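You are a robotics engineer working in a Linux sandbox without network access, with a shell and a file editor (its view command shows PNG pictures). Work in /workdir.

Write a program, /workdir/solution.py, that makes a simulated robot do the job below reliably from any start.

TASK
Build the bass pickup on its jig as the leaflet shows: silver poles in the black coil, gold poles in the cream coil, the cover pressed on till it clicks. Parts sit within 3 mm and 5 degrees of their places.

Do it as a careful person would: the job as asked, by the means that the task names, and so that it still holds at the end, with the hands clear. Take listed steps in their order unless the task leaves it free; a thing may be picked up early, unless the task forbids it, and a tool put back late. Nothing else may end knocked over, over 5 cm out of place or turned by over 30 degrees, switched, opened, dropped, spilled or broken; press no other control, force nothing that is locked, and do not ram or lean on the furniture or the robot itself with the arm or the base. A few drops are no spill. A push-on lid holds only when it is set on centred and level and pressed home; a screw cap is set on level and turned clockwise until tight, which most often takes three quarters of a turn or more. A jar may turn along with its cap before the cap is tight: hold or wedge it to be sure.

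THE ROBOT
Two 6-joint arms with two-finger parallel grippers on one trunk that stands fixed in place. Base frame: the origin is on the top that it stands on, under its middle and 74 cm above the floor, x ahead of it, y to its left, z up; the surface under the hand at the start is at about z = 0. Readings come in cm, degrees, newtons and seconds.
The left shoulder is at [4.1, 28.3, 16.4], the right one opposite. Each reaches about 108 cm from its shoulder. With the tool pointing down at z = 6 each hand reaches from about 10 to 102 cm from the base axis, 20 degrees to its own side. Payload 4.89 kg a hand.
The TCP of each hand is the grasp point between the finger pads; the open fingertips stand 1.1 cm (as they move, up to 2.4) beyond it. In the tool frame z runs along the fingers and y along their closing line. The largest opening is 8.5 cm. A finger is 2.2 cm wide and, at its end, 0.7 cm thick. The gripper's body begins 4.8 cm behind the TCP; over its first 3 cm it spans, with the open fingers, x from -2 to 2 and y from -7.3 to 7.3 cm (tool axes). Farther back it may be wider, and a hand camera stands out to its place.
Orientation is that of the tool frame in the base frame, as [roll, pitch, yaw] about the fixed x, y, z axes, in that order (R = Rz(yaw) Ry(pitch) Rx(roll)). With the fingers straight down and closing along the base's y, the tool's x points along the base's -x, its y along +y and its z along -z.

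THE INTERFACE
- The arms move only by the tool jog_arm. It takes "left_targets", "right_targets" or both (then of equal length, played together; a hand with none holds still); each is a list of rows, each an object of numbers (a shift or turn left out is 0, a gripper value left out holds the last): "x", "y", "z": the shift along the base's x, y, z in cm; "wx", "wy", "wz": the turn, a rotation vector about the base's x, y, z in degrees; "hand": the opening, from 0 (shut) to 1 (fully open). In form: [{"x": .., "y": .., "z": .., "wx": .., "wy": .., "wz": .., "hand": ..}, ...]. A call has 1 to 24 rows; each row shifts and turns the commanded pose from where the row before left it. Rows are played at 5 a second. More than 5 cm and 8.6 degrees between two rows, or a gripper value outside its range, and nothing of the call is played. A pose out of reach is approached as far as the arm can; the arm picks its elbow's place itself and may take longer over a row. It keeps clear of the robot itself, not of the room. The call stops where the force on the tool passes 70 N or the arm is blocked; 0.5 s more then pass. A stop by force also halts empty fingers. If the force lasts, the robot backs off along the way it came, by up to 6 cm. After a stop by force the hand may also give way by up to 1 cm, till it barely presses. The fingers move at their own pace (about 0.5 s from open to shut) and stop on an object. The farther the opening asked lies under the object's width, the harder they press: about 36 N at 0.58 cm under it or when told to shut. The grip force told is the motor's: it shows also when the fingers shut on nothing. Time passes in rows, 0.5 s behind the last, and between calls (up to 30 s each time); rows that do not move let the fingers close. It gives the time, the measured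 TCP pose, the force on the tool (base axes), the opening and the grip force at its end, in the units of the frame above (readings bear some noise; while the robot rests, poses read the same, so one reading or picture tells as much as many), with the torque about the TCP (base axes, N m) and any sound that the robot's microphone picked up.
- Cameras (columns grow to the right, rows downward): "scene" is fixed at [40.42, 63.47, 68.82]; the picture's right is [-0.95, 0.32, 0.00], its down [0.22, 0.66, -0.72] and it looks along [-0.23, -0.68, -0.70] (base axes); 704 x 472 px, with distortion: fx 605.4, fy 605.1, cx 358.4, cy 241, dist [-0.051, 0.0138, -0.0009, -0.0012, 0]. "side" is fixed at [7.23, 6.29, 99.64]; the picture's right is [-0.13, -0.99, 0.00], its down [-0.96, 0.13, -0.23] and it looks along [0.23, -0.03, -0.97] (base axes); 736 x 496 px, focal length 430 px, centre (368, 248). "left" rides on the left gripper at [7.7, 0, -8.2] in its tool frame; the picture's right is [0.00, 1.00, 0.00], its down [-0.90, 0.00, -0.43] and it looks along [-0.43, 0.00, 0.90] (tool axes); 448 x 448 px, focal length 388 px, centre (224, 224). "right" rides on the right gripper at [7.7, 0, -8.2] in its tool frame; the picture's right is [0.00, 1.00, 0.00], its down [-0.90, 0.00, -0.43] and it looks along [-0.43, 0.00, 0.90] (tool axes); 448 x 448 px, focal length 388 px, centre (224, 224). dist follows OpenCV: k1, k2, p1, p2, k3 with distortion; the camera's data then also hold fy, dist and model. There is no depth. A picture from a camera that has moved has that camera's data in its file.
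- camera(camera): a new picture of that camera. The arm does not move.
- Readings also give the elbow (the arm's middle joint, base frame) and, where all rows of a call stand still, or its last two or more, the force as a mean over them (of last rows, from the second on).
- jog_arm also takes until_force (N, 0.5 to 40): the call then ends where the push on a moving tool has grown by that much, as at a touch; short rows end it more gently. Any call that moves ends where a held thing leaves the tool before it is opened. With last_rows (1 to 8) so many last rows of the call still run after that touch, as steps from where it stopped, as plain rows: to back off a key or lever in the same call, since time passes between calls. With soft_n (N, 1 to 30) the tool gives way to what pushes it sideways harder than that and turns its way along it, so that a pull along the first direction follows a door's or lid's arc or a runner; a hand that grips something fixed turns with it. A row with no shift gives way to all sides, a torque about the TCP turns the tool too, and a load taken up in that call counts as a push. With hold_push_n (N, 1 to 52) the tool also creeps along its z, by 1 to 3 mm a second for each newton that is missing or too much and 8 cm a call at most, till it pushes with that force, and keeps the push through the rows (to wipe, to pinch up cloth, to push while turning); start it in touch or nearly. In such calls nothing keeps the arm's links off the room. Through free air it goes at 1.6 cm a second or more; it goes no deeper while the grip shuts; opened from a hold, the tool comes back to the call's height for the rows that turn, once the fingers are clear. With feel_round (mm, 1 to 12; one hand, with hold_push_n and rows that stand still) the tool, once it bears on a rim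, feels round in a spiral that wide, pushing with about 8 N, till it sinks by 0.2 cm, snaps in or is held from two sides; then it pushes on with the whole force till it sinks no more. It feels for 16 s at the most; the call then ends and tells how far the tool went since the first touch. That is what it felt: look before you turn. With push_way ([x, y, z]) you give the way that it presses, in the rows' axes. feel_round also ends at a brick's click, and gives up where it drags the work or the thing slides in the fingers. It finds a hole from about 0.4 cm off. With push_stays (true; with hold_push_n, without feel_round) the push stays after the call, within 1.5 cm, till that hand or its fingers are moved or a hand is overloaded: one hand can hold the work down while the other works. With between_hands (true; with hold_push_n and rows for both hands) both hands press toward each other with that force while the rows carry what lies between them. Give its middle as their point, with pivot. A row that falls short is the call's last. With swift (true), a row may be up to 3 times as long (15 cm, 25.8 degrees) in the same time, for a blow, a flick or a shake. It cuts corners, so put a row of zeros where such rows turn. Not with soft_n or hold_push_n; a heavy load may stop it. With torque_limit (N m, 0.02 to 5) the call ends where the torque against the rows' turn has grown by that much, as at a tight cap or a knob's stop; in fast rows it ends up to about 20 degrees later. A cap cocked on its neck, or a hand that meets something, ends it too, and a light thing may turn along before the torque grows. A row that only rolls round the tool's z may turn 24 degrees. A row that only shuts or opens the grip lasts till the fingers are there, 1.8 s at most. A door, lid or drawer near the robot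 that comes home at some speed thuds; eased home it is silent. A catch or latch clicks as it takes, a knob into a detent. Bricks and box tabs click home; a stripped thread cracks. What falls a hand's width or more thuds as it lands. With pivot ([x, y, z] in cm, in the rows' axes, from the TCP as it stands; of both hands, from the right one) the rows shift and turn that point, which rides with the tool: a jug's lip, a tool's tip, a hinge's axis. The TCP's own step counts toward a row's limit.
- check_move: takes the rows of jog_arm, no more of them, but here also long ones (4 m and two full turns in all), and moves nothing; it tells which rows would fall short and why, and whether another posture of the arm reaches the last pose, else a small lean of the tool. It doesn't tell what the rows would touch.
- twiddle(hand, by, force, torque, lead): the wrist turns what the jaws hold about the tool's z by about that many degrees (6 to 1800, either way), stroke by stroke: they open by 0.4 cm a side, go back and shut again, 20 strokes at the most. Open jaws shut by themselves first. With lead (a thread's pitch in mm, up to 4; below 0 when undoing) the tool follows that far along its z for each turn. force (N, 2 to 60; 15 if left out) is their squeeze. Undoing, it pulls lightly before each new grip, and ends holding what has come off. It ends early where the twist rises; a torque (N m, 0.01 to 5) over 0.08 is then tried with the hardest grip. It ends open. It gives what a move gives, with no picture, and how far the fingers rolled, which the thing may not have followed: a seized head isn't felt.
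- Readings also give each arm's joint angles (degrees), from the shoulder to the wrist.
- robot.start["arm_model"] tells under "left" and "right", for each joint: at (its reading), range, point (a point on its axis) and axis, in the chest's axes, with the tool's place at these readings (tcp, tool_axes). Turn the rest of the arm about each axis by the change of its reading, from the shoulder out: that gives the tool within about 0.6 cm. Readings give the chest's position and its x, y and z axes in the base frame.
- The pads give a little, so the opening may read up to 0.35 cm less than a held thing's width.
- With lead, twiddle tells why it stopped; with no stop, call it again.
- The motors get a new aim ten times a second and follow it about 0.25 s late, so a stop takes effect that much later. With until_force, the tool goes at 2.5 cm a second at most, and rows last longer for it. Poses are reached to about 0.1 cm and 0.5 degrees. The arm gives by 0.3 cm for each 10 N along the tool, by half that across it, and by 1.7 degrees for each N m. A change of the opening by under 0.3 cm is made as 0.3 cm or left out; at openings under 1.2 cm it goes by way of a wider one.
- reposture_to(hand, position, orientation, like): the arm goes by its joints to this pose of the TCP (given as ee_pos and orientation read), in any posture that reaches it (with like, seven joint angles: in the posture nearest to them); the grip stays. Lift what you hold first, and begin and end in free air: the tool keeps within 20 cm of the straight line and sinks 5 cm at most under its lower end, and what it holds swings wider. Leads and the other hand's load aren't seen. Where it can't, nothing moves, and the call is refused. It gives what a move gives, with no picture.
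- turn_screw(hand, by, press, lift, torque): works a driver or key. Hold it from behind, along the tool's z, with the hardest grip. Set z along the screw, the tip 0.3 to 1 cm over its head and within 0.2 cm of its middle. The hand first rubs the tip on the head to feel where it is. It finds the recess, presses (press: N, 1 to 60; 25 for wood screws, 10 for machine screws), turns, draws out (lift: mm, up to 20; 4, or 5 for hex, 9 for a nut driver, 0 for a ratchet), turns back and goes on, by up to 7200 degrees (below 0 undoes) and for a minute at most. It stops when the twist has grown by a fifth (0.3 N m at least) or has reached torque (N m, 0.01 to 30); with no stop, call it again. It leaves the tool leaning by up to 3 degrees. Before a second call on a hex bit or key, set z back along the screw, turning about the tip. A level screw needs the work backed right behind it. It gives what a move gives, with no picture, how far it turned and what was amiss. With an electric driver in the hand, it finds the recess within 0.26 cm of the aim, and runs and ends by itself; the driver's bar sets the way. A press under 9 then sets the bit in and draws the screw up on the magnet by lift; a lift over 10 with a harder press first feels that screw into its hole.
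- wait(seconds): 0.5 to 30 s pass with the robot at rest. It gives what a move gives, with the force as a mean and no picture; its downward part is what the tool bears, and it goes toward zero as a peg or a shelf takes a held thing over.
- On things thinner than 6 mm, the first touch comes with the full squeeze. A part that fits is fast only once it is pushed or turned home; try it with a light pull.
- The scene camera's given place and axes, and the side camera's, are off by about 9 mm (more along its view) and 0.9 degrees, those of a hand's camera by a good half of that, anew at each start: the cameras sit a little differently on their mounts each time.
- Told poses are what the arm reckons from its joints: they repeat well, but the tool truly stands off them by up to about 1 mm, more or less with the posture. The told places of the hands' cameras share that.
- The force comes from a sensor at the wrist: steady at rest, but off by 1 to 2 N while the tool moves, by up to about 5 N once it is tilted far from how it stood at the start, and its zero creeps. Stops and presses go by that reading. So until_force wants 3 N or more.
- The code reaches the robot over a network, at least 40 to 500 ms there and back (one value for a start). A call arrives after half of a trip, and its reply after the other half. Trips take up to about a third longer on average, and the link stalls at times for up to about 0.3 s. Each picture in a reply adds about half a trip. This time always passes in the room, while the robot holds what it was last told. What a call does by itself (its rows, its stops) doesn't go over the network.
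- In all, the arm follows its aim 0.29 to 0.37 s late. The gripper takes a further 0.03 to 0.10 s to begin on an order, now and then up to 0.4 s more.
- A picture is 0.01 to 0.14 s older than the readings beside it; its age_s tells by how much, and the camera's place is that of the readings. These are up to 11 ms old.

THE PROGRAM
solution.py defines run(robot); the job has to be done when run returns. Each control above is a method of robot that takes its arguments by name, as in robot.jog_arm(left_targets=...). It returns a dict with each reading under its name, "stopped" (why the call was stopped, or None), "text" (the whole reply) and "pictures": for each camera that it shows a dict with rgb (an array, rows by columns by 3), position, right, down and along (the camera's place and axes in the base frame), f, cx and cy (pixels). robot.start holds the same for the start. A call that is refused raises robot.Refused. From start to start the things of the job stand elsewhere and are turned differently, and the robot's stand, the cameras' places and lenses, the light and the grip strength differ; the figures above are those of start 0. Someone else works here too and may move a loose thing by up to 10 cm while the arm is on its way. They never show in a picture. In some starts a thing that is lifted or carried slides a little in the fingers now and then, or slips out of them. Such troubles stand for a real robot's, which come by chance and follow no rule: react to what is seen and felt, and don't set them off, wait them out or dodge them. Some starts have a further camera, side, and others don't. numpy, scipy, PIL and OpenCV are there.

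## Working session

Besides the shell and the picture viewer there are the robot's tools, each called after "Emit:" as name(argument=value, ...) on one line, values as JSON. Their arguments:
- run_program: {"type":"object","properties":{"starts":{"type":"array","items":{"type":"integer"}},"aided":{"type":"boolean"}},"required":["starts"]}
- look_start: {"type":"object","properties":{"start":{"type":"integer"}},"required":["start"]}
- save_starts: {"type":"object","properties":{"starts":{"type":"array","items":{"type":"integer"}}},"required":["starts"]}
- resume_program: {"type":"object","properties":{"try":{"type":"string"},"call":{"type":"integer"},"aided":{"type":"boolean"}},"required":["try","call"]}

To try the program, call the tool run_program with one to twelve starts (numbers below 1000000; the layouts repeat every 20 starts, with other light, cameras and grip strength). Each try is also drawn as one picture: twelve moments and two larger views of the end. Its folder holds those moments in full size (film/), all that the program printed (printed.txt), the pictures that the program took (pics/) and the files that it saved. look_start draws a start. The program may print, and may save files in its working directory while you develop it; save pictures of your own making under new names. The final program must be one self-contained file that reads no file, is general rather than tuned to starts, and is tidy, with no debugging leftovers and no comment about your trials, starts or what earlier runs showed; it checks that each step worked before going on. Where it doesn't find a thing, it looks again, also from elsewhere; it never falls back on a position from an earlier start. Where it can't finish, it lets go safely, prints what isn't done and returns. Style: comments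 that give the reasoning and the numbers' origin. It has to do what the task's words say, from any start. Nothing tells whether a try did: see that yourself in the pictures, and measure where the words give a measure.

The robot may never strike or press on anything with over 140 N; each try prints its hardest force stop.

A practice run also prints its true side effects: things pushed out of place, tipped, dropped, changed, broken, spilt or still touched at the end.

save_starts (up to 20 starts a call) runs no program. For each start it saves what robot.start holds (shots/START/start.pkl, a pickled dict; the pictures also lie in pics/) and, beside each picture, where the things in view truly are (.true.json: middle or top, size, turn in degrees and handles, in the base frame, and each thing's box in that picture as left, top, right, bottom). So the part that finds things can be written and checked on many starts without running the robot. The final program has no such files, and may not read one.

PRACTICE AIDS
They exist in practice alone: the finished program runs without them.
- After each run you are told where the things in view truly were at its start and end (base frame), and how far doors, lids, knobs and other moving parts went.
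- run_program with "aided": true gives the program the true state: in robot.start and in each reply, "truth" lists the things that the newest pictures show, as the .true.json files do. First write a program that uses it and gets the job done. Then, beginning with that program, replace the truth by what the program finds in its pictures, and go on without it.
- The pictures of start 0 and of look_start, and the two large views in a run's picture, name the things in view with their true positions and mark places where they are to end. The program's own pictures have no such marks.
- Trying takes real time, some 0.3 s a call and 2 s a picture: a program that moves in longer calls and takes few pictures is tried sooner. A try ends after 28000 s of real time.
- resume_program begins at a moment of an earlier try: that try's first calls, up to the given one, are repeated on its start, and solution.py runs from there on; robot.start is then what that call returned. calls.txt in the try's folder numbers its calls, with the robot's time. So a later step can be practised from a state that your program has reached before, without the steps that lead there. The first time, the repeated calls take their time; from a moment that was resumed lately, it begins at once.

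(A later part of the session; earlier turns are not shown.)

Emit:
run_program(starts=[120,121,122,123,124,125,126,127,128,129,132,135])

```text
start 120: the program ran to its end; ended at 689 s after 443 calls; force stops 0; side effects: none; picture: runs/018_start120/film.png
truly, at the start (base frame, cm): base plate middle [33.7, 19.0, 1.8], turned 66.0 degrees; bar magnet middle [36.1, 21.3, 1.3], turned -70.0 degrees; black coil middle [8.7, 14.9, 0.7], turned 49.0 degrees; silver pole piece middle [16.4, 2.9, 1.1], turned -62.0 degrees; silver pole piece middle [19.6, 7.0, 1.1], turned -111.0 degrees; silver pole piece middle [15.5, -21.6, 1.1], turned -122.0 degrees; silver pole piece middle [37.3, -2.2, 1.1], turned 87.0 degrees; cream coil middle [37.0, -15.4, 0.7], turned -36.0 degrees; gold pole piece middle [40.8, -24.0, 1.1], turned -154.0 degrees; gold pole piece middle [34.6, 7.8, 1.1], turned -22.0 degrees; gold pole piece middle [43.1, 9.5, 1.1], turned 159.0 degrees; gold pole piece middle [31.6, -7.2, 1.1], turned -95.0 degrees; bass cover middle [7.5, -21.3, 1.1], turned 154.0 degrees; leaflet middle [56.2, 2.3, 13.3], turned -93.0 degrees; magnet rest middle [36.0, 21.2, 0.5], turned -70.0 degrees; pole rack middle [23.3, -14.5, 0.7], turned -90.0 degrees
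truly, at the end (base frame, cm): base plate middle [24.8, 3.0, 3.2], turned -90.0 degrees; bar magnet middle [24.8, 3.1, 2.9], turned -90.0 degrees; black coil middle [23.6, 3.0, 3.9], turned 90.0 degrees; silver pole piece middle [23.6, 0.2, 3.7], turned -91.0 degrees; silver pole piece middle [23.6, 5.9, 3.7], turned 160.0 degrees; silver pole piece middle [23.6, 4.0, 3.7], turned -47.0 degrees; silver pole piece middle [23.6, 2.1, 3.7], turned 143.0 degrees; cream coil middle [26.0, 3.0, 3.9], turned 90.0 degrees; gold pole piece middle [26.1, 2.1, 3.7], turned -68.0 degrees; gold pole piece middle [26.1, 4.0, 3.7], turned -77.0 degrees; gold pole piece middle [26.1, 5.9, 3.7], turned 102.0 degrees; gold pole piece middle [26.1, 0.2, 3.7], turned -43.0 degrees; bass cover middle [24.8, 3.0, 3.7], turned 90.0 degrees; control knob middle [42.8, 50.3, 1.0], turned -90.0 degrees; switch tip middle [34.3, 41.5, 1.6], turned -90.0 degrees; control knob middle [42.8, 55.9, 1.0], turned -90.0 degrees
Setback: the plate slipped out.
Setback: the cover slipped out.
The pickup is built and its cover has clicked.
pictures 90 cpu 84

start 121: the program ran to its end; ended at 815 s after 442 calls; force stops 0; side effects: none; picture: runs/018_start121/film.png
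truly, at the start (base frame, cm): base plate middle [20.4, 25.6, 0.8], turned -88.0 degrees; bar magnet middle [19.6, 15.2, 1.3], turned -126.0 degrees; black coil middle [44.7, 22.0, 0.7], turned -110.0 degrees; silver pole piece middle [19.7, 9.1, 1.1], turned -145.0 degrees; silver pole piece middle [29.9, 10.6, 1.1], turned 167.0 degrees; silver pole piece middle [21.7, -5.9, 1.1], turned 32.0 degrees; silver pole piece middle [37.1, -1.0, 1.1], turned -46.0 degrees; cream coil middle [43.9, -9.7, 0.7], turned -146.0 degrees; gold pole piece middle [36.1, -8.4, 1.1], turned 45.0 degrees; gold pole piece middle [20.7, -25.2, 1.1], turned -122.0 degrees; gold pole piece middle [42.1, -3.1, 1.1], turned -5.0 degrees; gold pole piece middle [39.3, 9.3, 1.1], turned -104.0 degrees; bass cover middle [13.2, -7.2, 1.1], turned -33.0 degrees; leaflet middle [61.1, 0.5, 13.3], turned -90.0 degrees; pole rack middle [28.3, -19.5, 0.7], turned -90.0 degrees; switch tip middle [39.3, 36.5, 1.6], turned -90.0 degrees
truly, at the end (base frame, cm): base plate middle [29.8, -2.0, 3.2], turned -90.0 degrees; bar magnet middle [29.8, -2.0, 2.9], turned -90.0 degrees; black coil middle [28.6, -2.0, 3.9], turned 90.0 degrees; silver pole piece middle [28.6, 0.9, 3.7], turned 168.0 degrees; silver pole piece middle [28.6, -3.0, 3.7], turned 109.0 degrees; silver pole piece middle [28.6, -4.9, 3.7], turned 77.0 degrees; silver pole piece middle [28.6, -1.0, 3.7], turned 14.0 degrees; cream coil middle [31.0, -2.0, 3.9], turned -90.0 degrees; gold pole piece middle [30.9, -1.0, 3.7], turned 119.0 degrees; gold pole piece middle [31.0, 0.8, 3.7], turned -46.0 degrees; gold pole piece middle [31.0, -4.9, 3.7], turned 52.0 degrees; gold pole piece middle [31.0, -3.0, 3.7], turned -165.0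 degrees; bass cover middle [29.8, -2.0, 3.7], turned -90.0 degrees; control knob middle [47.8, 45.3, 1.0], turned -90.0 degrees; control knob middle [47.8, 50.9, 1.0], turned -90.0 degrees; pickup cover middle [39.3, 45.3, 0.9], turned -86.0 degrees
Setback: the black coil isn't where it was.
The pickup is built and its cover has clicked.
pictures 90 cpu 77

start 122: the program ran to its end; ended at 822 s after 458 calls; force stops 0; side effects: none; picture: runs/018_start122/film.png
truly, at the start (base frame, cm): base plate middle [9.9, 14.6, 0.8], turned 35.0 degrees; bar magnet middle [27.1, 21.0, 1.3], turned -93.0 degrees; black coil middle [31.5, -1.6, 0.7], turned 88.0 degrees; silver pole piece middle [36.1, -9.5, 1.1], turned 130.0 degrees; silver pole piece middle [35.2, -12.5, 1.1], turned -156.0 degrees; silver pole piece middle [32.5, -17.3, 1.1], turned 120.0 degrees; silver pole piece middle [32.3, -21.4, 1.1], turned 67.0 degrees; cream coil middle [12.1, 6.6, 0.7], turned 110.0 degrees; gold pole piece middle [31.5, 8.9, 1.1], turned -49.0 degrees; gold pole piece middle [44.5, 10.6, 1.1], turned -79.0 degrees; gold pole piece middle [30.6, -12.9, 1.1], turned -9.0 degrees; gold pole piece middle [15.1, -3.1, 1.1], turned -9.0 degrees; bass cover middle [38.1, 9.5, 1.1], turned 84.0 degrees; leaflet middle [58.1, 5.5, 13.3], turned -90.0 degrees; magnet rest middle [27.1, 21.0, 0.5], turned -93.0 degrees; switch tip middle [34.3, 41.5, 1.6], turned -90.0 degrees
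truly, at the end (base frame, cm): base plate middle [24.8, 3.0, 3.2], turned -90.0 degrees; bar magnet middle [24.8, 2.9, 2.9], turned -90.0 degrees; black coil middle [23.6, 3.0, 3.9], turned 90.0 degrees; silver pole piece middle [23.6, 5.8, 3.7], turned -169.0 degrees; silver pole piece middle [23.6, 0.2, 3.7], turned -107.0 degrees; silver pole piece middle [23.6, 2.1, 3.7], turned -165.0 degrees; silver pole piece middle [23.6, 3.9, 3.7], turned 137.0 degrees; cream coil middle [26.0, 3.0, 3.9], turned 90.0 degrees; gold pole piece middle [26.0, 5.8, 3.7], turned -128.0 degrees; gold pole piece middle [26.0, 2.0, 3.7], turned -136.0 degrees; gold pole piece middle [26.0, 0.1, 3.7], turned 49.0 degrees; gold pole piece middle [26.0, 3.9, 3.7], turned 20.0 degrees; bass cover middle [24.8, 3.0, 3.7], turned 90.0 degrees; switch tip middle [34.3, 41.5, 1.6], turned -90.0 degrees; peg board middle [28.3, 41.5, 1.0], turned -90.0 degrees
Setback: the plate slipped out.
Setback: the plate slipped out.
Setback: the plate slipped out.
The pickup is built and its cover has clicked.
pictures 95 cpu 88

start 123: the program ran to its end; ended at 635 s after 387 calls; force stops 0; side effects: none; picture: runs/018_start123/film.png
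truly, at the start (base frame, cm): base plate middle [38.1, 15.3, 2.0], turned -12.0 degrees; bar magnet middle [35.9, 11.8, 1.3], turned -89.0 degrees; black coil middle [40.2, -1.1, 0.7], turned -106.0 degrees; silver pole piece middle [14.4, 6.1, 1.1], turned -41.0 degrees; silver pole piece middle [44.3, -29.2, 1.1], turned 67.0 degrees; silver pole piece middle [20.1, -9.7, 1.1], turned -137.0 degrees; silver pole piece middle [37.1, -23.6, 1.1], turned 137.0 degrees; cream coil middle [38.3, -12.8, 0.7], turned 84.0 degrees; gold pole piece middle [43.9, -9.7, 1.1], turned -34.0 degrees; gold pole piece middle [15.5, -5.9, 1.1], turned 89.0 degrees; gold pole piece middle [23.8, -9.8, 1.1], turned 45.0 degrees; gold pole piece middle [7.2, -9.8, 1.1], turned 131.0 degrees; bass cover middle [13.4, -19.8, 1.1], turned 103.0 degrees; leaflet middle [61.1, -4.8, 13.3], turned -91.0 degrees; magnet rest middle [35.9, 11.8, 0.5], turned -89.0 degrees; switch tip middle [39.3, 36.5, 1.6], turned -90.0 degrees
truly, at the end (base frame, cm): base plate middle [29.8, -2.0, 3.2], turned -90.0 degrees; bar magnet middle [29.8, -1.9, 2.9], turned -90.0 degrees; black coil middle [28.6, -1.9, 3.9], turned -90.0 degrees; silver pole piece middle [28.6, -2.9, 3.7], turned -74.0 degrees; silver pole piece middle [28.6, 0.9, 3.7], turned 163.0 degrees; silver pole piece middle [28.6, -1.0, 3.7], turned -93.0 degrees; silver pole piece middle [28.6, -4.8, 3.7], turned -147.0 degrees; cream coil middle [31.0, -1.9, 3.9], turned 90.0 degrees; gold pole piece middle [31.0, -2.9, 3.7], turned 21.0 degrees; gold pole piece middle [31.0, 0.9, 3.7], turned 119.0 degrees; gold pole piece middle [31.0, -4.8, 3.7], turned 90.0 degrees; gold pole piece middle [31.0, -0.9, 3.7], turned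 163.0 degrees; bass cover middle [29.8, -2.0, 3.7], turned 90.0 degrees; control knob middle [47.8, 45.3, 1.0], turned -90.0 degrees; control knob middle [47.8, 50.9, 1.0], turned -90.0 degrees; pickup cover middle [39.3, 45.3, 0.9], turned -86.0 degrees
The pickup is built and its cover has clicked.
pictures 80 cpu 65

start 124: the program ran to its end; ended at 657 s after 535 calls; force stops 0; side effects: none; picture: runs/018_start124/film.png
truly, at the start (base frame, cm): base plate middle [21.6, 12.4, 2.2], turned -95.0 degrees; bar magnet middle [24.3, 18.7, 1.3], turned -55.0 degrees; black coil middle [36.7, 13.9, 0.7], turned -96.0 degrees; silver pole piece middle [14.0, -3.1, 1.1], turned -94.0 degrees; silver pole piece middle [34.7, -31.6, 1.1], turned 91.0 degrees; silver pole piece middle [38.4, -21.8, 1.1], turned 95.0 degrees; silver pole piece middle [11.4, -12.2, 1.1], turned 146.0 degrees; cream coil middle [17.3, 6.5, 0.7], turned -145.0 degrees; gold pole piece middle [35.8, -25.5, 1.1], turned 65.0 degrees; gold pole piece middle [16.8, 0.8, 1.1], turned -158.0 degrees; gold pole piece middle [16.0, -33.3, 1.1], turned 61.0 degrees; gold pole piece middle [15.2, -10.8, 1.1], turned 16.0 degrees; bass cover middle [40.9, -12.9, 1.1], turned -98.0 degrees; leaflet middle [60.7, -1.7, 13.3], turned -87.0 degrees; switch tip middle [39.3, 36.5, 1.6], turned -90.0 degrees; magnet rest middle [24.3, 18.7, 0.5], turned -55.0 degrees
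truly, at the end (base frame, cm): base plate middle [29.8, -2.0, 3.2], turned -90.0 degrees; bar magnet middle [29.8, -2.0, 2.9], turned -90.0 degrees; black coil middle [28.6, -2.1, 3.9], turned -90.0 degrees; silver pole piece middle [28.6, 0.8, 3.7], turned -48.0 degrees; silver pole piece middle [28.6, -1.1, 3.7], turned -178.0 degrees; silver pole piece middle [28.6, -4.9, 3.7], turned 169.0 degrees; silver pole piece middle [28.6, -3.0, 3.7], turned 173.0 degrees; cream coil middle [31.0, -2.1, 3.9], turned -91.0 degrees; gold pole piece middle [31.0, -4.9, 3.7], turned 157.0 degrees; gold pole piece middle [31.0, 0.7, 3.7], turned 167.0 degrees; gold pole piece middle [31.0, -3.0, 3.7], turned 152.0 degrees; gold pole piece middle [31.0, -1.1, 3.7], turned 61.0 degrees; bass cover middle [29.8, -2.0, 3.7], turned -90.0 degrees; control knob middle [47.8, 45.3, 1.0], turned -90.0 degrees; control knob middle [47.8, 50.9, 1.0], turned -90.0 degrees; pickup cover middle [39.3, 45.3, 0.9], turned -86.0 degrees
The pickup is built and its cover has clicked.
pictures 81 cpu 82

start 125: the program ran to its end; ended at 619 s after 401 calls; force stops 0; side effects: none; picture: runs/018_start125/film.png
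truly, at the start (base frame, cm): base plate middle [35.2, 20.0, 0.8], turned -92.0 degrees; bar magnet middle [28.6, 19.7, 1.3], turned -119.0 degrees; black coil middle [8.3, 20.3, 0.7], turned 2.0 degrees; silver pole piece middle [29.7, -23.5, 1.1], turned 126.0 degrees; silver pole piece middle [30.2, -3.0, 1.1], turned -150.0 degrees; silver pole piece middle [12.0, 1.1, 1.1], turned -118.0 degrees; silver pole piece middle [41.5, 1.8, 1.1], turned 140.0 degrees; cream coil middle [36.2, 3.0, 0.7], turned -68.0 degrees; gold pole piece middle [36.4, 11.5, 1.1], turned 99.0 degrees; gold pole piece middle [38.9, -5.3, 1.1], turned -12.0 degrees; gold pole piece middle [32.8, -5.9, 1.1], turned 156.0 degrees; bass cover middle [38.3, -23.2, 1.1], turned 127.0 degrees; leaflet middle [56.2, -2.9, 13.3], turned -91.0 degrees; pole rack middle [23.3, -14.5, 0.7], turned -90.0 degrees; magnet rest middle [28.6, 19.7, 0.5], turned -119.0 degrees; switch tip middle [34.3, 41.5, 1.6], turned -90.0 degrees
truly, at the end (base frame, cm): base plate middle [24.8, 3.0, 3.2], turned -90.0 degrees; bar magnet middle [24.8, 2.9, 2.9], turned 90.0 degrees; black coil middle [23.6, 3.0, 3.9], turned 90.0 degrees; silver pole piece middle [23.6, 3.9, 3.7], turned -162.0 degrees; silver pole piece middle [23.6, 2.1, 3.7], turned -60.0 degrees; silver pole piece middle [23.6, 5.9, 3.7], turned -175.0 degrees; silver pole piece middle [23.6, 0.1, 3.7], turned 78.0 degrees; cream coil middle [26.0, 2.9, 3.9], turned -90.0 degrees; gold pole piece middle [26.0, 5.8, 3.7], turned 40.0 degrees; gold pole piece middle [25.9, 0.1, 3.7], turned 48.0 degrees; gold pole piece middle [26.0, 2.0, 3.7], turned -143.0 degrees; gold pole piece middle [26.0, 3.9, 3.7], turned 111.0 degrees; bass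 cover middle [24.8, 3.0, 3.7], turned -90.0 degrees; control knob middle [42.8, 50.3, 1.0], turned -90.0 degrees; switch tip middle [34.3, 41.5, 1.6], turned -90.0 degrees; control knob middle [42.8, 55.9, 1.0], turned -90.0 degrees
The pickup is built and its cover has clicked.
pictures 80 cpu 66

start 126: the program ran to its end; ended at 805 s after 430 calls; force stops 0; side effects: none; picture: runs/018_start126/film.png
truly, at the start (base frame, cm): base plate middle [37.2, 20.9, 2.0], turned -56.0 degrees; bar magnet middle [41.9, 21.4, 1.3], turned -69.0 degrees; black coil middle [20.5, 18.9, 0.7], turned 21.0 degrees; silver pole piece middle [15.7, 7.5, 1.1], turned 111.0 degrees; silver pole piece middle [23.8, -25.0, 1.1], turned 34.0 degrees; silver pole piece middle [12.2, -1.2, 1.1], turned -65.0 degrees; silver pole piece middle [42.1, -0.9, 1.1], turned -178.0 degrees; cream coil middle [34.2, 7.5, 0.7], turned -57.0 degrees; gold pole piece middle [15.3, -12.9, 1.1], turned 5.0 degrees; gold pole piece middle [9.5, -7.3, 1.1], turned -67.0 degrees; gold pole piece middle [30.5, -23.1, 1.1], turned 98.0 degrees; gold pole piece middle [31.6, -19.2, 1.1], turned 82.0 degrees; bass cover middle [38.5, -10.5, 1.1], turned -100.0 degrees; leaflet middle [57.8, 10.6, 13.3], turned -91.0 degrees; magnet rest middle [41.9, 21.4, 0.5], turned -69.0 degrees; plate rest middle [34.4, 18.6, 0.7], turned -69.0 degrees
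truly, at the end (base frame, cm): base plate middle [24.8, 8.0, 3.2], turned -90.0 degrees; bar magnet middle [41.9, 21.4, 1.3], turned -69.0 degrees; black coil middle [20.5, 18.9, 0.7], turned 21.0 degrees; silver pole piece middle [15.7, 7.5, 1.1], turned 111.0 degrees; silver pole piece middle [23.8, -25.0, 1.1], turned 34.0 degrees; silver pole piece middle [12.2, -1.2, 1.1], turned -65.0 degrees; silver pole piece middle [42.1, -0.9, 1.1], turned -178.0 degrees; cream coil middle [34.2, 7.5, 0.7], turned -57.0 degrees; gold pole piece middle [15.3, -12.9, 1.1], turned 5.0 degrees; gold pole piece middle [9.5, -7.3, 1.1], turned -67.0 degrees; gold pole piece middle [30.5, -23.1, 1.1], turned 98.0 degrees; gold pole piece middle [31.6, -19.2, 1.1], turned 82.0 degrees; bass cover middle [38.5, -10.5, 1.1], turned -100.0 degrees; switch tip middle [34.3, 46.5, 1.6], turned -90.0 degrees; control knob middle [42.8, 55.3, 1.0], turned -90.0 degrees; knurled nut middle [30.3, 46.5, 1.8], turned -90.0 degrees
Setback: the magnet isn't where it was.
Setback: the magnet isn't where it was.
Setback: the magnet isn't where it was.
Setback: the fingers touched something beside the magnet.
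Stopped: the magnet couldn't be put in place. Not done: magnet, black coil, cream coil, silver pole, gold pole, cover.
pictures 114 cpu 245

start 127: the program ran to its end; ended at 314 s after 178 calls; force stops 0; side effects: none; picture: runs/018_start127/film.png
truly, at the start (base frame, cm): base plate middle [10.2, 7.2, 0.8], turned -90.0 degrees; bar magnet middle [24.6, 26.7, 1.3], turned -74.0 degrees; black coil middle [35.7, 23.3, 0.7], turned 87.0 degrees; silver pole piece middle [18.2, -26.2, 1.1], turned 30.0 degrees; silver pole piece middle [8.8, -8.2, 1.1], turned 12.0 degrees; silver pole piece middle [3.7, -16.5, 1.1], turned -166.0 degrees; silver pole piece middle [24.6, 18.2, 1.1], turned -35.0 degrees; cream coil middle [32.5, 7.0, 0.7], turned -114.0 degrees; gold pole piece middle [28.9, 17.2, 1.1], turned -158.0 degrees; gold pole piece middle [33.3, 14.5, 1.1], turned -33.0 degrees; gold pole piece middle [8.2, 15.9, 1.1], turned 150.0 degrees; gold pole piece middle [23.6, -23.1, 1.1], turned -13.0 degrees; bass cover middle [31.3, -10.3, 1.1], turned 70.0 degrees; leaflet middle [52.5, 11.0, 13.3], turned -89.0 degrees; control knob middle [37.8, 55.3, 1.0], turned -90.0 degrees
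truly, at the end (base frame, cm): base plate middle [9.2, 0.4, 0.8], turned -91.0 degrees; bar magnet middle [24.6, 26.7, 1.3], turned -74.0 degrees; black coil middle [35.7, 23.3, 0.7], turned 87.0 degrees; silver pole piece middle [18.2, -26.2, 1.1], turned 30.0 degrees; silver pole piece middle [8.8, -8.2, 1.1], turned 12.0 degrees; silver pole piece middle [3.7, -16.5, 1.1], turned -166.0 degrees; silver pole piece middle [24.6, 18.2, 1.1], turned -35.0 degrees; cream coil middle [32.5, 7.0, 0.7], turned -114.0 degrees; gold pole piece middle [28.9, 17.2, 1.1], turned -158.0 degrees; gold pole piece middle [33.3, 14.5, 1.1], turned -33.0 degrees; gold pole piece middle [8.2, 15.9, 1.1], turned 150.0 degrees; gold pole piece middle [23.6, -23.1, 1.1], turned -13.0 degrees; bass cover middle [31.3, -10.3, 1.1], turned 70.0 degrees; control knob middle [37.8, 55.3, 1.0], turned -90.0 degrees; switch tip middle [29.3, 46.5, 1.6], turned -90.0 degrees; leaflet middle [52.7, -75.0, 13.3], turned -90.0 degrees
Setback: the plate isn't where it was.
Stopped: no plate was found that can be taken. Not done: plate, magnet, black coil, cream coil, silver pole, gold pole, cover.
pictures 45 cpu 83

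start 128: the program ran to its end; ended at 662 s after 394 calls; force stops 0; side effects: none; picture: runs/018_start128/film.png
truly, at the start (base frame, cm): base plate middle [43.4, 24.1, 0.8], turned -96.0 degrees; bar magnet middle [39.8, 15.6, 1.3], turned -126.0 degrees; black coil middle [13.3, 0.8, 0.7], turned 127.0 degrees; silver pole piece middle [38.8, 2.6, 1.1], turned 23.0 degrees; silver pole piece middle [35.8, 6.9, 1.1], turned 176.0 degrees; silver pole piece middle [14.8, -9.8, 1.1], turned -148.0 degrees; cream coil middle [37.1, -6.8, 0.7], turned -67.0 degrees; gold pole piece middle [38.9, -14.1, 1.1], turned -157.0 degrees; gold pole piece middle [47.7, -5.1, 1.1], turned 60.0 degrees; gold pole piece middle [20.4, -4.3, 1.1], turned -111.0 degrees; gold pole piece middle [21.2, 5.9, 1.1], turned 71.0 degrees; bass cover middle [25.8, -33.4, 1.1], turned 168.0 degrees; magnet rest middle [39.8, 15.6, 0.5], turned -126.0 degrees; leaflet middle [61.7, -4.7, 13.3], turned -89.0 degrees; plate rest middle [33.3, 20.2, 0.7], turned -126.0 degrees; switch tip middle [39.3, 36.5, 1.6], turned -90.0 degrees
truly, at the end (base frame, cm): base plate middle [29.8, -2.0, 3.2], turned 90.0 degrees; bar magnet middle [29.8, -2.0, 2.9], turned 90.0 degrees; black coil middle [28.6, -2.0, 3.9], turned 90.0 degrees; silver pole piece middle [28.6, -3.0, 3.7], turned -43.0 degrees; silver pole piece middle [28.6, 0.8, 3.7], turned 17.0 degrees; silver pole piece middle [28.6, -4.9, 3.7], turned 115.0 degrees; silver pole piece middle [28.6, -1.1, 3.7], turned -102.0 degrees; cream coil middle [31.0, -2.0, 3.9], turned -90.0 degrees; gold pole piece middle [31.0, -4.9, 3.7], turned -78.0 degrees; gold pole piece middle [31.0, -1.1, 3.7],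 turned 120.0 degrees; gold pole piece middle [31.0, 0.9, 3.7], turned -68.0 degrees; gold pole piece middle [31.0, -3.0, 3.7], turned -2.0 degrees; bass cover middle [29.8, -2.0, 3.7], turned -90.0 degrees; control knob middle [47.8, 45.3, 1.0], turned -90.0 degrees; control knob middle [47.8, 50.9, 1.0], turned -90.0 degrees; pickup cover middle [39.3, 45.3, 0.9], turned -86.0 degrees
The pickup is built and its cover has clicked.
pictures 80 cpu 65

start 129: the program ran to its end; ended at 700 s after 456 calls; force stops 0; side effects: none; picture: runs/018_start129/film.png
truly, at the start (base frame, cm): base plate middle [35.6, 21.6, 1.5], turned -91.0 degrees; bar magnet middle [31.9, 13.9, 1.3], turned -94.0 degrees; black coil middle [40.2, 8.9, 0.7], turned 70.0 degrees; silver pole piece middle [37.5, -20.7, 1.1], turned -137.0 degrees; silver pole piece middle [25.1, 4.9, 1.1], turned 0.0 degrees; silver pole piece middle [32.0, -33.7, 1.1], turned 64.0 degrees; silver pole piece middle [35.1, -28.4, 1.1], turned 159.0 degrees; cream coil middle [44.0, -10.7, 0.7], turned 156.0 degrees; gold pole piece middle [16.0, -28.0, 1.1], turned 110.0 degrees; gold pole piece middle [19.6, -9.5, 1.1], turned -139.0 degrees; gold pole piece middle [44.8, -24.5, 1.1], turned 89.0 degrees; gold pole piece middle [21.8, 4.2, 1.1], turned -117.0 degrees; bass cover middle [13.1, -5.1, 1.1], turned 69.0 degrees; leaflet middle [62.8, -1.4, 13.3], turned -88.0 degrees; magnet rest middle [31.9, 13.9, 0.5], turned -94.0 degrees; plate rest middle [26.8, 14.5, 0.7], turned -90.0 degrees
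truly, at the end (base frame, cm): base plate middle [29.8, -2.0, 3.2], turned -90.0 degrees; bar magnet middle [29.8, -2.0, 2.9], turned -90.0 degrees; black coil middle [28.5, -1.9, 3.9], turned 90.0 degrees; silver pole piece middle [28.6, -2.9, 3.7], turned -62.0 degrees; silver pole piece middle [28.6, -4.8, 3.7], turned -59.0 degrees; silver pole piece middle [28.6, -1.0, 3.7], turned 168.0 degrees; silver pole piece middle [28.6, 0.9, 3.7], turned -106.0 degrees; cream coil middle [30.9, -2.0, 3.9], turned -90.0 degrees; gold pole piece middle [30.9, -1.0, 3.7], turned 162.0 degrees; gold pole piece middle [31.0, 0.9, 3.7], turned 102.0 degrees; gold pole piece middle [30.9, -2.9, 3.7], turned 177.0 degrees; gold pole piece middle [31.0, -4.8, 3.7], turned -164.0 degrees; bass cover middle [29.8, -2.0, 3.7], turned 90.0 degrees; switch tip middle [39.3, 36.5, 1.6], turned -90.0 degrees; knurled nut middle [35.3, 36.5, 1.8], turned -90.0 degrees; knurled nut middle [31.3, 36.5, 1.8], turned -90.0 degrees
Setback: the gold pole slipped out.
The pickup is built and its cover has clicked.
pictures 89 cpu 93

start 132: the program ran to its end; ended at 731 s after 473 calls; force stops 0; side effects: none; picture: runs/018_start132/film.png
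truly, at the start (base frame, cm): base plate middle [34.4, 29.1, 1.9], turned -122.0 degrees; black coil middle [22.6, 31.6, 0.7], turned 12.0 degrees; silver pole piece middle [17.8, 23.7, 1.1], turned 12.0 degrees; silver pole piece middle [6.8, 7.6, 1.1], turned -18.0 degrees; silver pole piece middle [13.1, -2.7, 1.1], turned 173.0 degrees; silver pole piece middle [17.0, 1.3, 1.1], turned 100.0 degrees; cream coil middle [34.0, 0.7, 0.7], turned 70.0 degrees; gold pole piece middle [38.4, 18.4, 1.1], turned -55.0 degrees; gold pole piece middle [33.9, -10.4, 1.1], turned -145.0 degrees; gold pole piece middle [37.0, -13.8, 1.1], turned 87.0 degrees; gold pole piece middle [17.1, -1.6, 1.1], turned 46.0 degrees; bass cover middle [0.5, -11.2, 1.1], turned 3.0 degrees; leaflet middle [54.7, 13.9, 13.3], turned -98.0 degrees; control knob middle [42.8, 55.3, 1.0], turned -90.0 degrees; control knob middle [42.8, 60.9, 1.0], turned -90.0 degrees; control knob middle [42.8, 66.5, 1.0], turned -90.0 degrees
truly, at the end (base frame, cm): base plate middle [24.8, 8.0, 3.2], turned 90.0 degrees; bar magnet middle [24.8, 8.0, 2.9], turned -91.0 degrees; black coil middle [23.6, 8.0, 3.9], turned -90.0 degrees; silver pole piece middle [23.6, 5.2, 3.7], turned -66.0 degrees; silver pole piece middle [23.6, 10.9, 3.7], turned -35.0 degrees; silver pole piece middle [23.6, 9.0, 3.7], turned -132.0 degrees; silver pole piece middle [23.6, 7.1, 3.7], turned 72.0 degrees; cream coil middle [26.0, 8.0, 3.9], turned 90.0 degrees; gold pole piece middle [26.1, 10.9, 3.7], turned 104.0 degrees; gold pole piece middle [26.0, 9.0, 3.7], turned -82.0 degrees; gold pole piece middle [26.1, 7.1, 3.7], turned 122.0 degrees; gold pole piece middle [26.0, 5.2, 3.7], turned 75.0 degrees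; bass cover middle [24.8, 8.0, 3.7], turned 90.0 degrees; switch tip middle [34.3, 46.5, 1.6], turned -90.0 degrees; control knob middle [42.8, 55.3, 1.0], turned -90.0 degrees; knurled nut middle [30.3, 46.5, 1.8], turned -90.0 degrees
Setback: the magnet slipped out.
Setback: the gold pole has shifted in the fingers.
Setback: the cover slipped out.
The pickup is built and its cover has clicked.
pictures 97 cpu 94

start 135: the program ran to its end; ended at 874 s after 476 calls; force stops 0; side effects: none; picture: runs/018_start135/film.png
truly, at the start (base frame, cm): base plate middle [40.5, 8.5, 1.9], turned -50.0 degrees; bar magnet middle [34.5, 29.2, 1.3], turned -66.0 degrees; black coil middle [44.5, 28.5, 0.7], turned 76.0 degrees; silver pole piece middle [22.3, 5.6, 1.1], turned -177.0 degrees; silver pole piece middle [9.6, -2.2, 1.1], turned 61.0 degrees; silver pole piece middle [34.8, -22.6, 1.1], turned -170.0 degrees; silver pole piece middle [20.6, -0.5, 1.1], turned -39.0 degrees; cream coil middle [42.7, 8.6, 0.7], turned -100.0 degrees; gold pole piece middle [41.7, -1.0, 1.1], turned 117.0 degrees; gold pole piece middle [24.0, 13.3, 1.1], turned 14.0 degrees; gold pole piece middle [7.3, -7.0, 1.1], turned 116.0 degrees; gold pole piece middle [47.5, -9.0, 1.1], turned -60.0 degrees; bass cover middle [40.4, -17.6, 1.1], turned 91.0 degrees; leaflet middle [62.0, 8.4, 13.3], turned -92.0 degrees; pole rack middle [28.3, -9.5, 0.7], turned -90.0 degrees; switch tip middle [39.3, 46.5, 1.6], turned -90.0 degrees
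truly, at the end (base frame, cm): base plate middle [29.8, 8.0, 3.2], turned -90.0 degrees; bar magnet middle [19.6, 7.3, 0.6], turned 10.0 degrees; black coil middle [44.5, 28.5, 0.7], turned 76.0 degrees; silver pole piece middle [21.0, 5.0, 0.5], turned 117.0 degrees; silver pole piece middle [9.6, -2.2, 1.1], turned 61.0 degrees; silver pole piece middle [34.8, -22.6, 1.1], turned -170.0 degrees; cream coil middle [42.7, 8.7, 0.7], turned -100.0 degrees; gold pole piece middle [41.7, -1.0, 1.1], turned 117.0 degrees; gold pole piece middle [24.0, 13.3, 1.1], turned 14.0 degrees; bass cover middle [40.4, -17.6, 1.1], turned 91.0 degrees; switch tip middle [39.3, 46.5, 1.6], turned -90.0 degrees; knurled nut middle [35.3, 46.5, 1.8], turned -90.0 degrees; control knob middle [47.8, 55.3, 1.0], turned -90.0 degrees; pickup cover middle [39.3, 55.3, 0.9], turned -86.0 degrees; knurled nut middle [31.3, 46.5, 1.8], turned -90.0 degrees; peg board middle [33.3, 46.5, 1.0], turned -90.0 degrees
Setback: the plate slipped out.
Setback: the magnet slipped out.
Setback: the magnet isn't where it was.
Stopped: the magnet couldn't be put in place. Not done: magnet, black coil, cream coil, silver pole, gold pole, cover.
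pictures 125 cpu 276
```

```bash
cd /workdir; for s in 126 127; do echo == $s; cut -c1-260 runs/018_start$s/notes.txt | uniq -c | cut -c5- | head -70; done
```

```text
== 126
  1 #8 mount left 0.96 [0.44 0.82 0.41 | 0.3 -0.2 -0.3] [24.76 8.07 -0.04 | 0.2 -0.3 90.1]
  1 #18 mount right 0.96 [-0.14 0.27 0.51 | 0.2 -0.4 -0.3] [24.77 8.00 0.09 | 0.1 -0.1 90.0]
  1 #19 askew plate 0.98 [37.1 20.9  1.3] 4
  1 #19 stock [('plate', [37.1, 20.9, 1.3], 4), ('cover', [38.5, -10.5, 0.0], 0), ('rack', [23.3, -9.5, 0.0], 0), ('cream coil', [34.2, 7.6, 0.0], 0), ('black coil', [20.5, 18.9, 0.0], 0), ('magnet', [41.9, 21.5, 1.0], 0), ('plate rest', [38.4, 20.0, 0.0], 0), ('s
  1 #19 ===== plate
  1 #19 plan left plate [37.1 20.9  1.3] tilt 4 cost -0.50 lean 4 1.2 seat 4.5
  1 #20 close plate plate 0.98 [0.01 0.00 -0.03 | 0.3 -0.2 0.0] [1.04 0.8  0.26]
  1 #21 close plate plate 0.97 [0.00 0.01 -0.03 | 0.4 -0.1 0.0] [1.19 0.92 0.31]
  1 #21 gap 4.52 4.5
  1 #22 held 0.88 [0.01 -0.01 -0.00 | 0.3 0.0 -0.0]
  1 #22 jig 0.83 [0.07 -0.00 -0.07 | -0.0 0.1 0.2]
  1 #22 error [-0.10 0.00 1.72 | 0.4 0.1 -0.1]
  1 #22 set -0.04 let go 0.0 [-2.1  2.6  9.8]
  1 #23 jig 0.96 [0.01 -0.01 -0.07 | 0.0 0.0 -0.1]
  1 #24 seated? plate plate 0.95 [0.03 0.02 0.1 ] [-0.02 -0.03 -0.07 | -0.6 -0.1 -0.0]
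  1 #27 stock []
  1 #27 ===== magnet
  1 #37 askew magnet 1.0 [46.7 -5.2  3.3] 70
  1 #37 stock [('cover', [38.4, -10.5, 0.0], 0), ('cream coil', [34.2, 7.6, 0.0], 0), ('black coil', [20.5, 18.9, 0.0], 0), ('silver pole', [42.1, -0.9, 0.0], 0), ('gold pole', [15.2, -12.9, 0.0], 0), ('gold pole', [30.4, -23.1, 0.0], 0), ('silver pole', [15.6, 7.
  1 #37 plan right magnet [46.7 -5.2  3.3] tilt 70 cost 0.07 lean 20 1.2 bench 0.6
  1 #38 close magnet None 0.5 [3.57 6.46 0.64 | -9.9 1.2 -16.8] [nan nan nan]
  1 #38 SETBACK the magnet isn't where it was
  1 #41 askew magnet 0.78 [47.5  0.7  4. ] 90
  1 #41 stock [('cover', [38.4, -10.6, 0.0], 0), ('silver pole', [42.1, -1.0, 0.0], 0), ('magnet', [47.5, 0.7, 4.0], 90)]
  3 #41 no plan magnet [47.5  0.7  4. ] [0, 0]
  1 #51 askew magnet 0.97 [46.7 -6.5  3.3] 66
  1 #51 stock [('cover', [38.4, -10.5, 0.0], 0), ('cream coil', [34.2, 7.6, 0.0], 0), ('black coil', [20.5, 18.9, 0.0], 0), ('silver pole', [42.1, -0.9, 0.0], 0), ('gold pole', [30.4, -23.1, 0.0], 0), ('gold pole', [15.2, -12.9, 0.0], 0), ('silver pole', [15.6, 7.
  1 #51 plan right magnet [46.7 -6.5  3.3] tilt 66 cost -0.04 lean 24 1.2 bench 0.6
  1 #52 close magnet None 0.67 [0.35 1.06 0.02 | -5.5 -3.1 4.6] [1.44 1.43 1.46]
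  1 #52 SETBACK the magnet isn't where it was
  1 #55 askew magnet 0.82 [41.8 -9.8  0.9] 90
  1 #55 stock [('cover', [38.5, -10.6, 0.0], 0), ('silver pole', [42.0, -0.9, 0.0], 0), ('magnet', [41.8, -9.8, 0.9], 90)]
  3 #55 no plan magnet [41.8 -9.8  0.9] [0, 0]
  1 #65 askew magnet 0.95 [26.8  8.2  2.7] 82
  1 #65 stock [('cover', [38.4, -10.6, 0.0], 0), ('cream coil', [34.2, 7.6, 0.0], 0), ('black coil', [20.5, 18.9, 0.0], 0), ('silver pole', [42.1, -0.9, 0.0], 0), ('gold pole', [30.4, -23.1, 0.0], 0), ('gold pole', [15.2, -12.9, 0.0], 0), ('silver pole', [15.6, 7.
  3 #65 no plan magnet [26.8  8.2  2.7] [0, 0]
  1 #75 askew magnet 0.95 [46.7 -6.8  3.5] 67
  1 #75 stock [('cover', [38.4, -10.6, 0.0], 0), ('cream coil', [34.2, 7.6, 0.0], 0), ('black coil', [20.5, 18.9, 0.0], 0), ('silver pole', [42.1, -1.0, 0.0], 0), ('gold pole', [30.4, -23.1, 0.0], 0), ('silver pole', [15.7, 7.5, 0.0], 0), ('gold pole', [15.2, -12.
  1 #75 plan right magnet [46.7 -6.8  3.5] tilt 67 cost -0.24 lean 23 1.2 bench 0.6
  1 #76 close magnet None 0.64 [1.00 -2.02 -0.17 | 4.3 -0.2 2.2] [nan nan nan]
  1 #76 SETBACK the magnet isn't where it was
  1 #79 askew magnet 0.88 [41.1 -9.8  0.7] 90
  1 #79 stock [('cover', [38.4, -10.6, 0.0], 0), ('silver pole', [42.1, -0.9, 0.0], 0), ('magnet', [41.1, -9.8, 0.7], 90)]
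  3 #79 no plan magnet [41.1 -9.8  0.7] [0, 0]
  1 #89 askew magnet 0.97 [46.8 -6.4  3.2] 67
  1 #89 stock [('cover', [38.4, -10.6, 0.0], 0), ('cream coil', [34.2, 7.6, 0.0], 0), ('black coil', [20.5, 18.9, 0.0], 0), ('silver pole', [42.1, -0.9, 0.0], 0), ('gold pole', [15.2, -12.9, 0.0], 0), ('silver pole', [15.6, 7.5, 0.0], 0), ('gold pole', [30.4, -23.
  3 #89 no plan magnet [46.8 -6.4  3.2] [0, 0]
  1 #99 askew magnet 0.97 [27.1  9.1  0.4] 89
  1 #99 stock [('cover', [38.5, -10.5, 0.0], 0), ('cream coil', [34.2, 7.6, 0.0], 0), ('black coil', [20.5, 18.9, 0.0], 0), ('silver pole', [42.1, -1.0, 0.0], 0), ('gold pole', [30.4, -23.1, 0.0], 0), ('gold pole', [15.3, -12.8, 0.0], 0), ('silver pole', [15.6, 7.
  3 #99 no plan magnet [27.1  9.1  0.4] [0, 0]
  1 #109 askew magnet 0.95 [46.7 -6.8  3.3] 68
  1 #109 stock [('cover', [38.5, -10.6, 0.0], 0), ('cream coil', [34.2, 7.6, 0.0], 0), ('black coil', [20.5, 18.9, 0.0], 0), ('gold pole', [30.4, -23.1, 0.0], 0), ('silver pole', [42.1, -1.0, 0.0], 0), ('gold pole', [15.2, -12.9, 0.0], 0), ('silver pole', [15.7, 7
  1 #109 plan right magnet [46.7 -6.8  3.3] tilt 68 cost 0.03 lean 22 1.2 bench 0.6
  1 #110 close magnet None 0.76 [0.18 -2.36 -0.25 | 17.3 0.4 3.9] [nan nan nan]
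  1 #110 SETBACK the fingers touched something beside the magnet
  1 #113 askew magnet 0.92 [41.7 -9.9  0.7] 90
  1 #113 stock [('cover', [38.5, -10.5, 0.0], 0), ('silver pole', [42.1, -0.9, 0.0], 0), ('magnet', [41.7, -9.9, 0.7], 90)]
  2 #113 no plan magnet [41.7 -9.9  0.7] [0, 0]
== 127
  1 #8 mount left 0.96 [-0.36 0.25 0.76 | -0.5 0.3 0.7] [19.78 8.00 0.04 | 0.0 -0.1 90.0]
  1 #18 mount right 0.96 [-0.46 -0.33 -0.53 | 0.1 -0.3 0.4] [19.81 7.95 0.10 | -0.1 -0.0 90.0]
  1 #19 askew plate 0.97 [10.2  7.2  0.1] 1
  1 #19 stock [('plate', [10.2, 7.2, 0.1], 1), ('cover', [31.3, -10.3, 0.0], 0), ('rack', [18.3, -9.5, 0.0], 0), ('cream coil', [32.5, 7.0, 0.0], 0), ('black coil', [35.7, 23.3, 0.0], 0), ('magnet', [24.6, 26.7, 1.0], 0), ('plate rest', [16.8, 24.5, 0.0], 0), ('go
  1 #19 ===== plate
  1 #19 plan left plate [10.2  7.2  0.1] tilt 1 cost -0.53 lean 1 1.2 seat 4.5
  1 #20 close plate plate 0.99 [0.00 0.02 -0.06 | 0.4 0.5 0.0] [1.22 0.97 0.36]
  1 #21 close plate plate 0.1 [-0.00 -0.02 0.05 | -0.4 -0.5 -0.1] [0.74 0.6  0.29]
  1 #21 SETBACK the plate isn't where it was
  1 #24 askew plate 0.94 [9.2 0.3 0.1] 1
  1 #24 stock [('plate', [9.2, 0.3, 0.1], 1), ('gold pole', [8.2, 15.9, 0.0], 0)]
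  3 #24 no plan plate [9.2 0.3 0.1] [0, 1]
  1 #34 askew plate 0.95 [ 9.2  0.3 -0. ] 1
  1 #34 stock [('plate', [9.2, 0.3, -0.0], 1), ('cover', [31.3, -10.3, 0.0], 0), ('cream coil', [32.5, 7.0, 0.0], 0), ('black coil', [35.7, 23.3, 0.0], 0), ('magnet', [24.6, 26.7, 1.0], 0), ('silver pole', [24.6, 18.2, 0.0], 0), ('gold pole', [28.9, 17.2, 0.0], 0)
  1 #44 askew plate 0.97 [9.2 0.4 0.1] 1
  1 #44 stock [('plate', [9.2, 0.4, 0.1], 1), ('cover', [31.3, -10.3, 0.0], 0), ('cream coil', [32.5, 7.0, 0.0], 0), ('black coil', [35.7, 23.3, 0.0], 0), ('magnet', [24.5, 26.7, 1.0], 0), ('silver pole', [24.6, 18.2, 0.0], 0), ('gold pole', [28.9, 17.2, 0.0], 0),
```

```bash
cd /workdir; cut -c1-230 runs/018_start135/notes.txt | uniq -c | cut -c5- | head -90
```

```text
  1 #8 mount left 0.95 [0.31 0.53 -1.06 | 0.1 -0.1 0.2] [29.80 7.99 0.06 | 0.0 -0.0 90.1]
  1 #18 mount right 0.96 [0.09 0.35 0.29 | -0.5 0.1 0.0] [29.78 7.97 0.04 | 0.0 -0.0 89.9]
  1 #19 askew plate 0.97 [40.6  8.5  1.1] 11
  1 #19 stock [('plate', [40.6, 8.5, 1.1], 11), ('cover', [40.4, -17.6, 0.0], 0), ('rack', [28.3, -9.5, 0.0], 0), ('black coil', [44.5, 28.5, 0.0], 0), ('cream coil', [42.8, 8.6, 0.0], 0), ('magnet', [34.5, 29.2, 1.0], 0), ('plate res
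  1 #19 ===== plate
  1 #19 plan left plate [40.6  8.5  1.1] tilt 11 cost -0.60 lean 11 1.2 seat 4.5
  1 #20 close plate plate 1.0 [-0.01 0.00 0.09 | 0.2 1.1 0.2] [1.51 1.27 0.54]
  1 #21 close plate plate 0.99 [0.00 0.00 0.02 | 0.4 0.1 0.1] [1.28 1.03 0.4 ]
  1 #21 gap 4.49 4.5
  1 #21 SETBACK the plate slipped out
  1 #24 askew plate 0.99 [36.9  7.8  1.3] 2
  1 #24 stock [('plate', [36.9, 7.8, 1.3], 2), ('cream coil', [42.7, 8.7, 0.0], 0), ('gold pole', [23.9, 13.3, 0.0], 0), ('gold pole', [41.7, -1.0, 0.0], 0)]
  1 #24 plan left plate [36.9  7.8  1.3] tilt 2 cost -0.63 lean 2 1.2 seat 4.5
  1 #25 close plate plate 1.0 [0.00 0.00 -0.01 | -0.1 -0.0 0.0] [1.33 1.1  0.43]
  1 #26 close plate plate 0.95 [-0.00 -0.00 -0.00 | -0.2 -0.1 0.0] [1.11 0.88 0.31]
  1 #26 gap 4.49 4.5
  1 #27 held 0.96 [0.05 -0.01 0.00 | 0.0 0.1 0.1]
  1 #27 jig 0.9 [0.05 -0.02 0.01 | -0.0 -0.0 0.1]
  1 #27 error [-0.02 0.01 1.66 | -0.1 0.1 0.1]
  1 #27 set 0.04 let go 0.0 [-1.1  1.1  5.6]
  1 #28 jig 0.92 [-0.01 -0.00 0.03 | 0.0 0.0 -0.0]
  1 #29 seated? plate plate 0.95 [0.01 0.06 0.05] [-0.06 -0.00 -0.01 | -0.3 0.2 0.1]
  1 #32 stock [('cream coil', [42.7, 8.6, 0.0], 0), ('gold pole', [41.7, -1.1, 0.0], 0)]
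  1 #32 ===== magnet
  1 #32 plan left magnet [34.5 29.2  1. ] tilt 0 cost -0.35 lean 0 1.2 seat 1.2
  1 #33 close magnet magnet 0.99 [-0.00 -0.02 -0.00 | 0.0 -0.0 0.1] [0.52 0.52 0.56]
  1 #34 close magnet magnet 0.88 [-0.00 0.01 -0.00 | -0.0 0.0 0.2] [0.38 0.38 0.41]
  1 #34 gap 1.21 1.2
  1 #34 SETBACK the magnet slipped out
  1 #35 jig 0.95 [0.00 0.02 -0.00 | 0.0 0.0 0.1]
  1 #35 base 0.97 [0.01 -0.00 -0.00 | 0.0 0.0 0.0]
  1 #36 seated? magnet False 0.35 [0.13 0.21 0.21] [0.19 0.03 -0.05 | -3.3 -2.2 1.1]
  1 #39 stock [('magnet', [19.5, 7.6, 0.0], 0), ('gold pole', [23.9, 13.3, 0.0], 0), ('gold pole', [41.7, -1.0, 0.0], 0), ('silver pole', [20.6, -0.5, 0.0], 0)]
  1 #39 plan left magnet [19.5  7.6  0. ] tilt 0 cost -0.61 lean 0 1.2 seat 1.2
  1 #40 close magnet magnet 0.79 [0.23 -0.01 -0.00 | 0.0 -0.0 0.3] [0.42 0.39 0.34]
  1 #41 close magnet None 0.42 [-0.35 0.02 -0.00 | -0.0 0.0 -0.1] [0.19 0.18 0.14]
  1 #41 SETBACK the magnet isn't where it was
  1 #44 askew magnet 0.99 [32.5  8.6  2.1] 86
  1 #44 stock [('gold pole', [24.0, 13.3, 0.0], 0), ('silver pole', [9.6, -2.2, 0.0], 0), ('silver pole', [20.6, -0.5, 0.0], 0), ('magnet', [32.5, 8.6, 2.1], 86)]
  3 #44 no plan magnet [32.5  8.6  2.1] [0, 0]
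  1 #54 askew magnet 0.96 [51.6  6.3  1.4] 82
  1 #54 stock [('cover', [40.4, -17.6, 0.0], 0), ('cream coil', [42.7, 8.6, 0.0], 0), ('black coil', [44.5, 28.6, 0.0], 0), ('gold pole', [41.7, -1.0, 0.0], 0), ('gold pole', [24.0, 13.3, 0.0], 0), ('gold pole', [47.5, -9.0, 0.0], 0),
  3 #54 no plan magnet [51.6  6.3  1.4] [0, 0]
  1 #64 askew magnet 0.91 [51.3  7.2  2.9] 85
  1 #64 stock [('cover', [40.4, -17.6, 0.0], 0), ('cream coil', [42.7, 8.6, 0.0], 0), ('black coil', [44.5, 28.5, 0.0], 0), ('gold pole', [41.7, -1.1, 0.0], 0), ('gold pole', [24.0, 13.3, 0.0], 0), ('gold pole', [47.5, -9.1, 0.0], 0),
  3 #64 no plan magnet [51.3  7.2  2.9] [0, 0]
  1 #74 askew magnet 0.94 [51.6  6.4  1.6] 82
  1 #74 stock [('cover', [40.4, -17.6, 0.0], 0), ('cream coil', [42.7, 8.6, 0.0], 0), ('black coil', [44.5, 28.5, 0.0], 0), ('gold pole', [24.0, 13.3, 0.0], 0), ('gold pole', [41.7, -1.0, 0.0], 0), ('gold pole', [47.4, -9.1, 0.0], 0),
  3 #74 no plan magnet [51.6  6.4  1.6] [0, 0]
  1 #84 askew magnet 0.93 [51.6  7.6  1.7] 82
  1 #84 stock [('cover', [40.4, -17.6, 0.0], 0), ('cream coil', [42.7, 8.6, 0.0], 0), ('black coil', [44.5, 28.5, 0.0], 0), ('gold pole', [24.0, 13.3, 0.0], 0), ('gold pole', [41.7, -1.1, 0.0], 0), ('gold pole', [47.4, -9.1, 0.0], 0),
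  3 #84 no plan magnet [51.6  7.6  1.7] [0, 0]
  1 #94 askew magnet 0.97 [32.4  8.3  1.4] 40
  1 #94 stock [('cover', [40.4, -17.6, 0.0], 0), ('cream coil', [42.7, 8.6, 0.0], 0), ('black coil', [44.5, 28.5, 0.0], 0), ('gold pole', [41.7, -1.1, 0.0], 0), ('gold pole', [24.0, 13.3, 0.0], 0), ('gold pole', [47.5, -9.1, 0.0], 0),
  3 #94 no plan magnet [32.4  8.3  1.4] [0, 0]
  1 #104 askew magnet 1.0 [32.8  8.   0.6] 88
  1 #104 stock [('cover', [40.4, -17.6, 0.0], 0), ('cream coil', [42.7, 8.6, 0.0], 0), ('black coil', [44.5, 28.5, 0.0], 0), ('gold pole', [41.7, -1.1, 0.0], 0), ('gold pole', [24.0, 13.3, 0.0], 0), ('gold pole', [47.5, -9.0, 0.0], 0)
  1 #114 askew magnet 1.0 [31.7  7.9  2.2] 79
  1 #114 stock [('cover', [40.4, -17.6, 0.0], 0), ('cream coil', [42.7, 8.7, 0.0], 0), ('black coil', [44.5, 28.5, 0.0], 0), ('silver pole', [24.0, 13.3, 0.0], 0), ('gold pole', [47.5, -9.1, 0.0], 0), ('gold pole', [41.7, -1.0, 0.0], 
  3 #114 no plan magnet [31.7  7.9  2.2] [0, 0]
  1 #124 askew magnet 0.94 [51.6  8.9  1.7] 82
  1 #124 stock [('cover', [40.4, -17.6, 0.0], 0), ('cream coil', [42.7, 8.6, 0.0], 0), ('black coil', [44.5, 28.5, 0.0], 0), ('gold pole', [41.7, -1.1, 0.0], 0), ('gold pole', [24.0, 13.3, 0.0], 0), ('silver pole', [9.7, -2.3, 0.0], 0
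  1 #124 no plan magnet [51.6  8.9  1.7] [0, 0]
```

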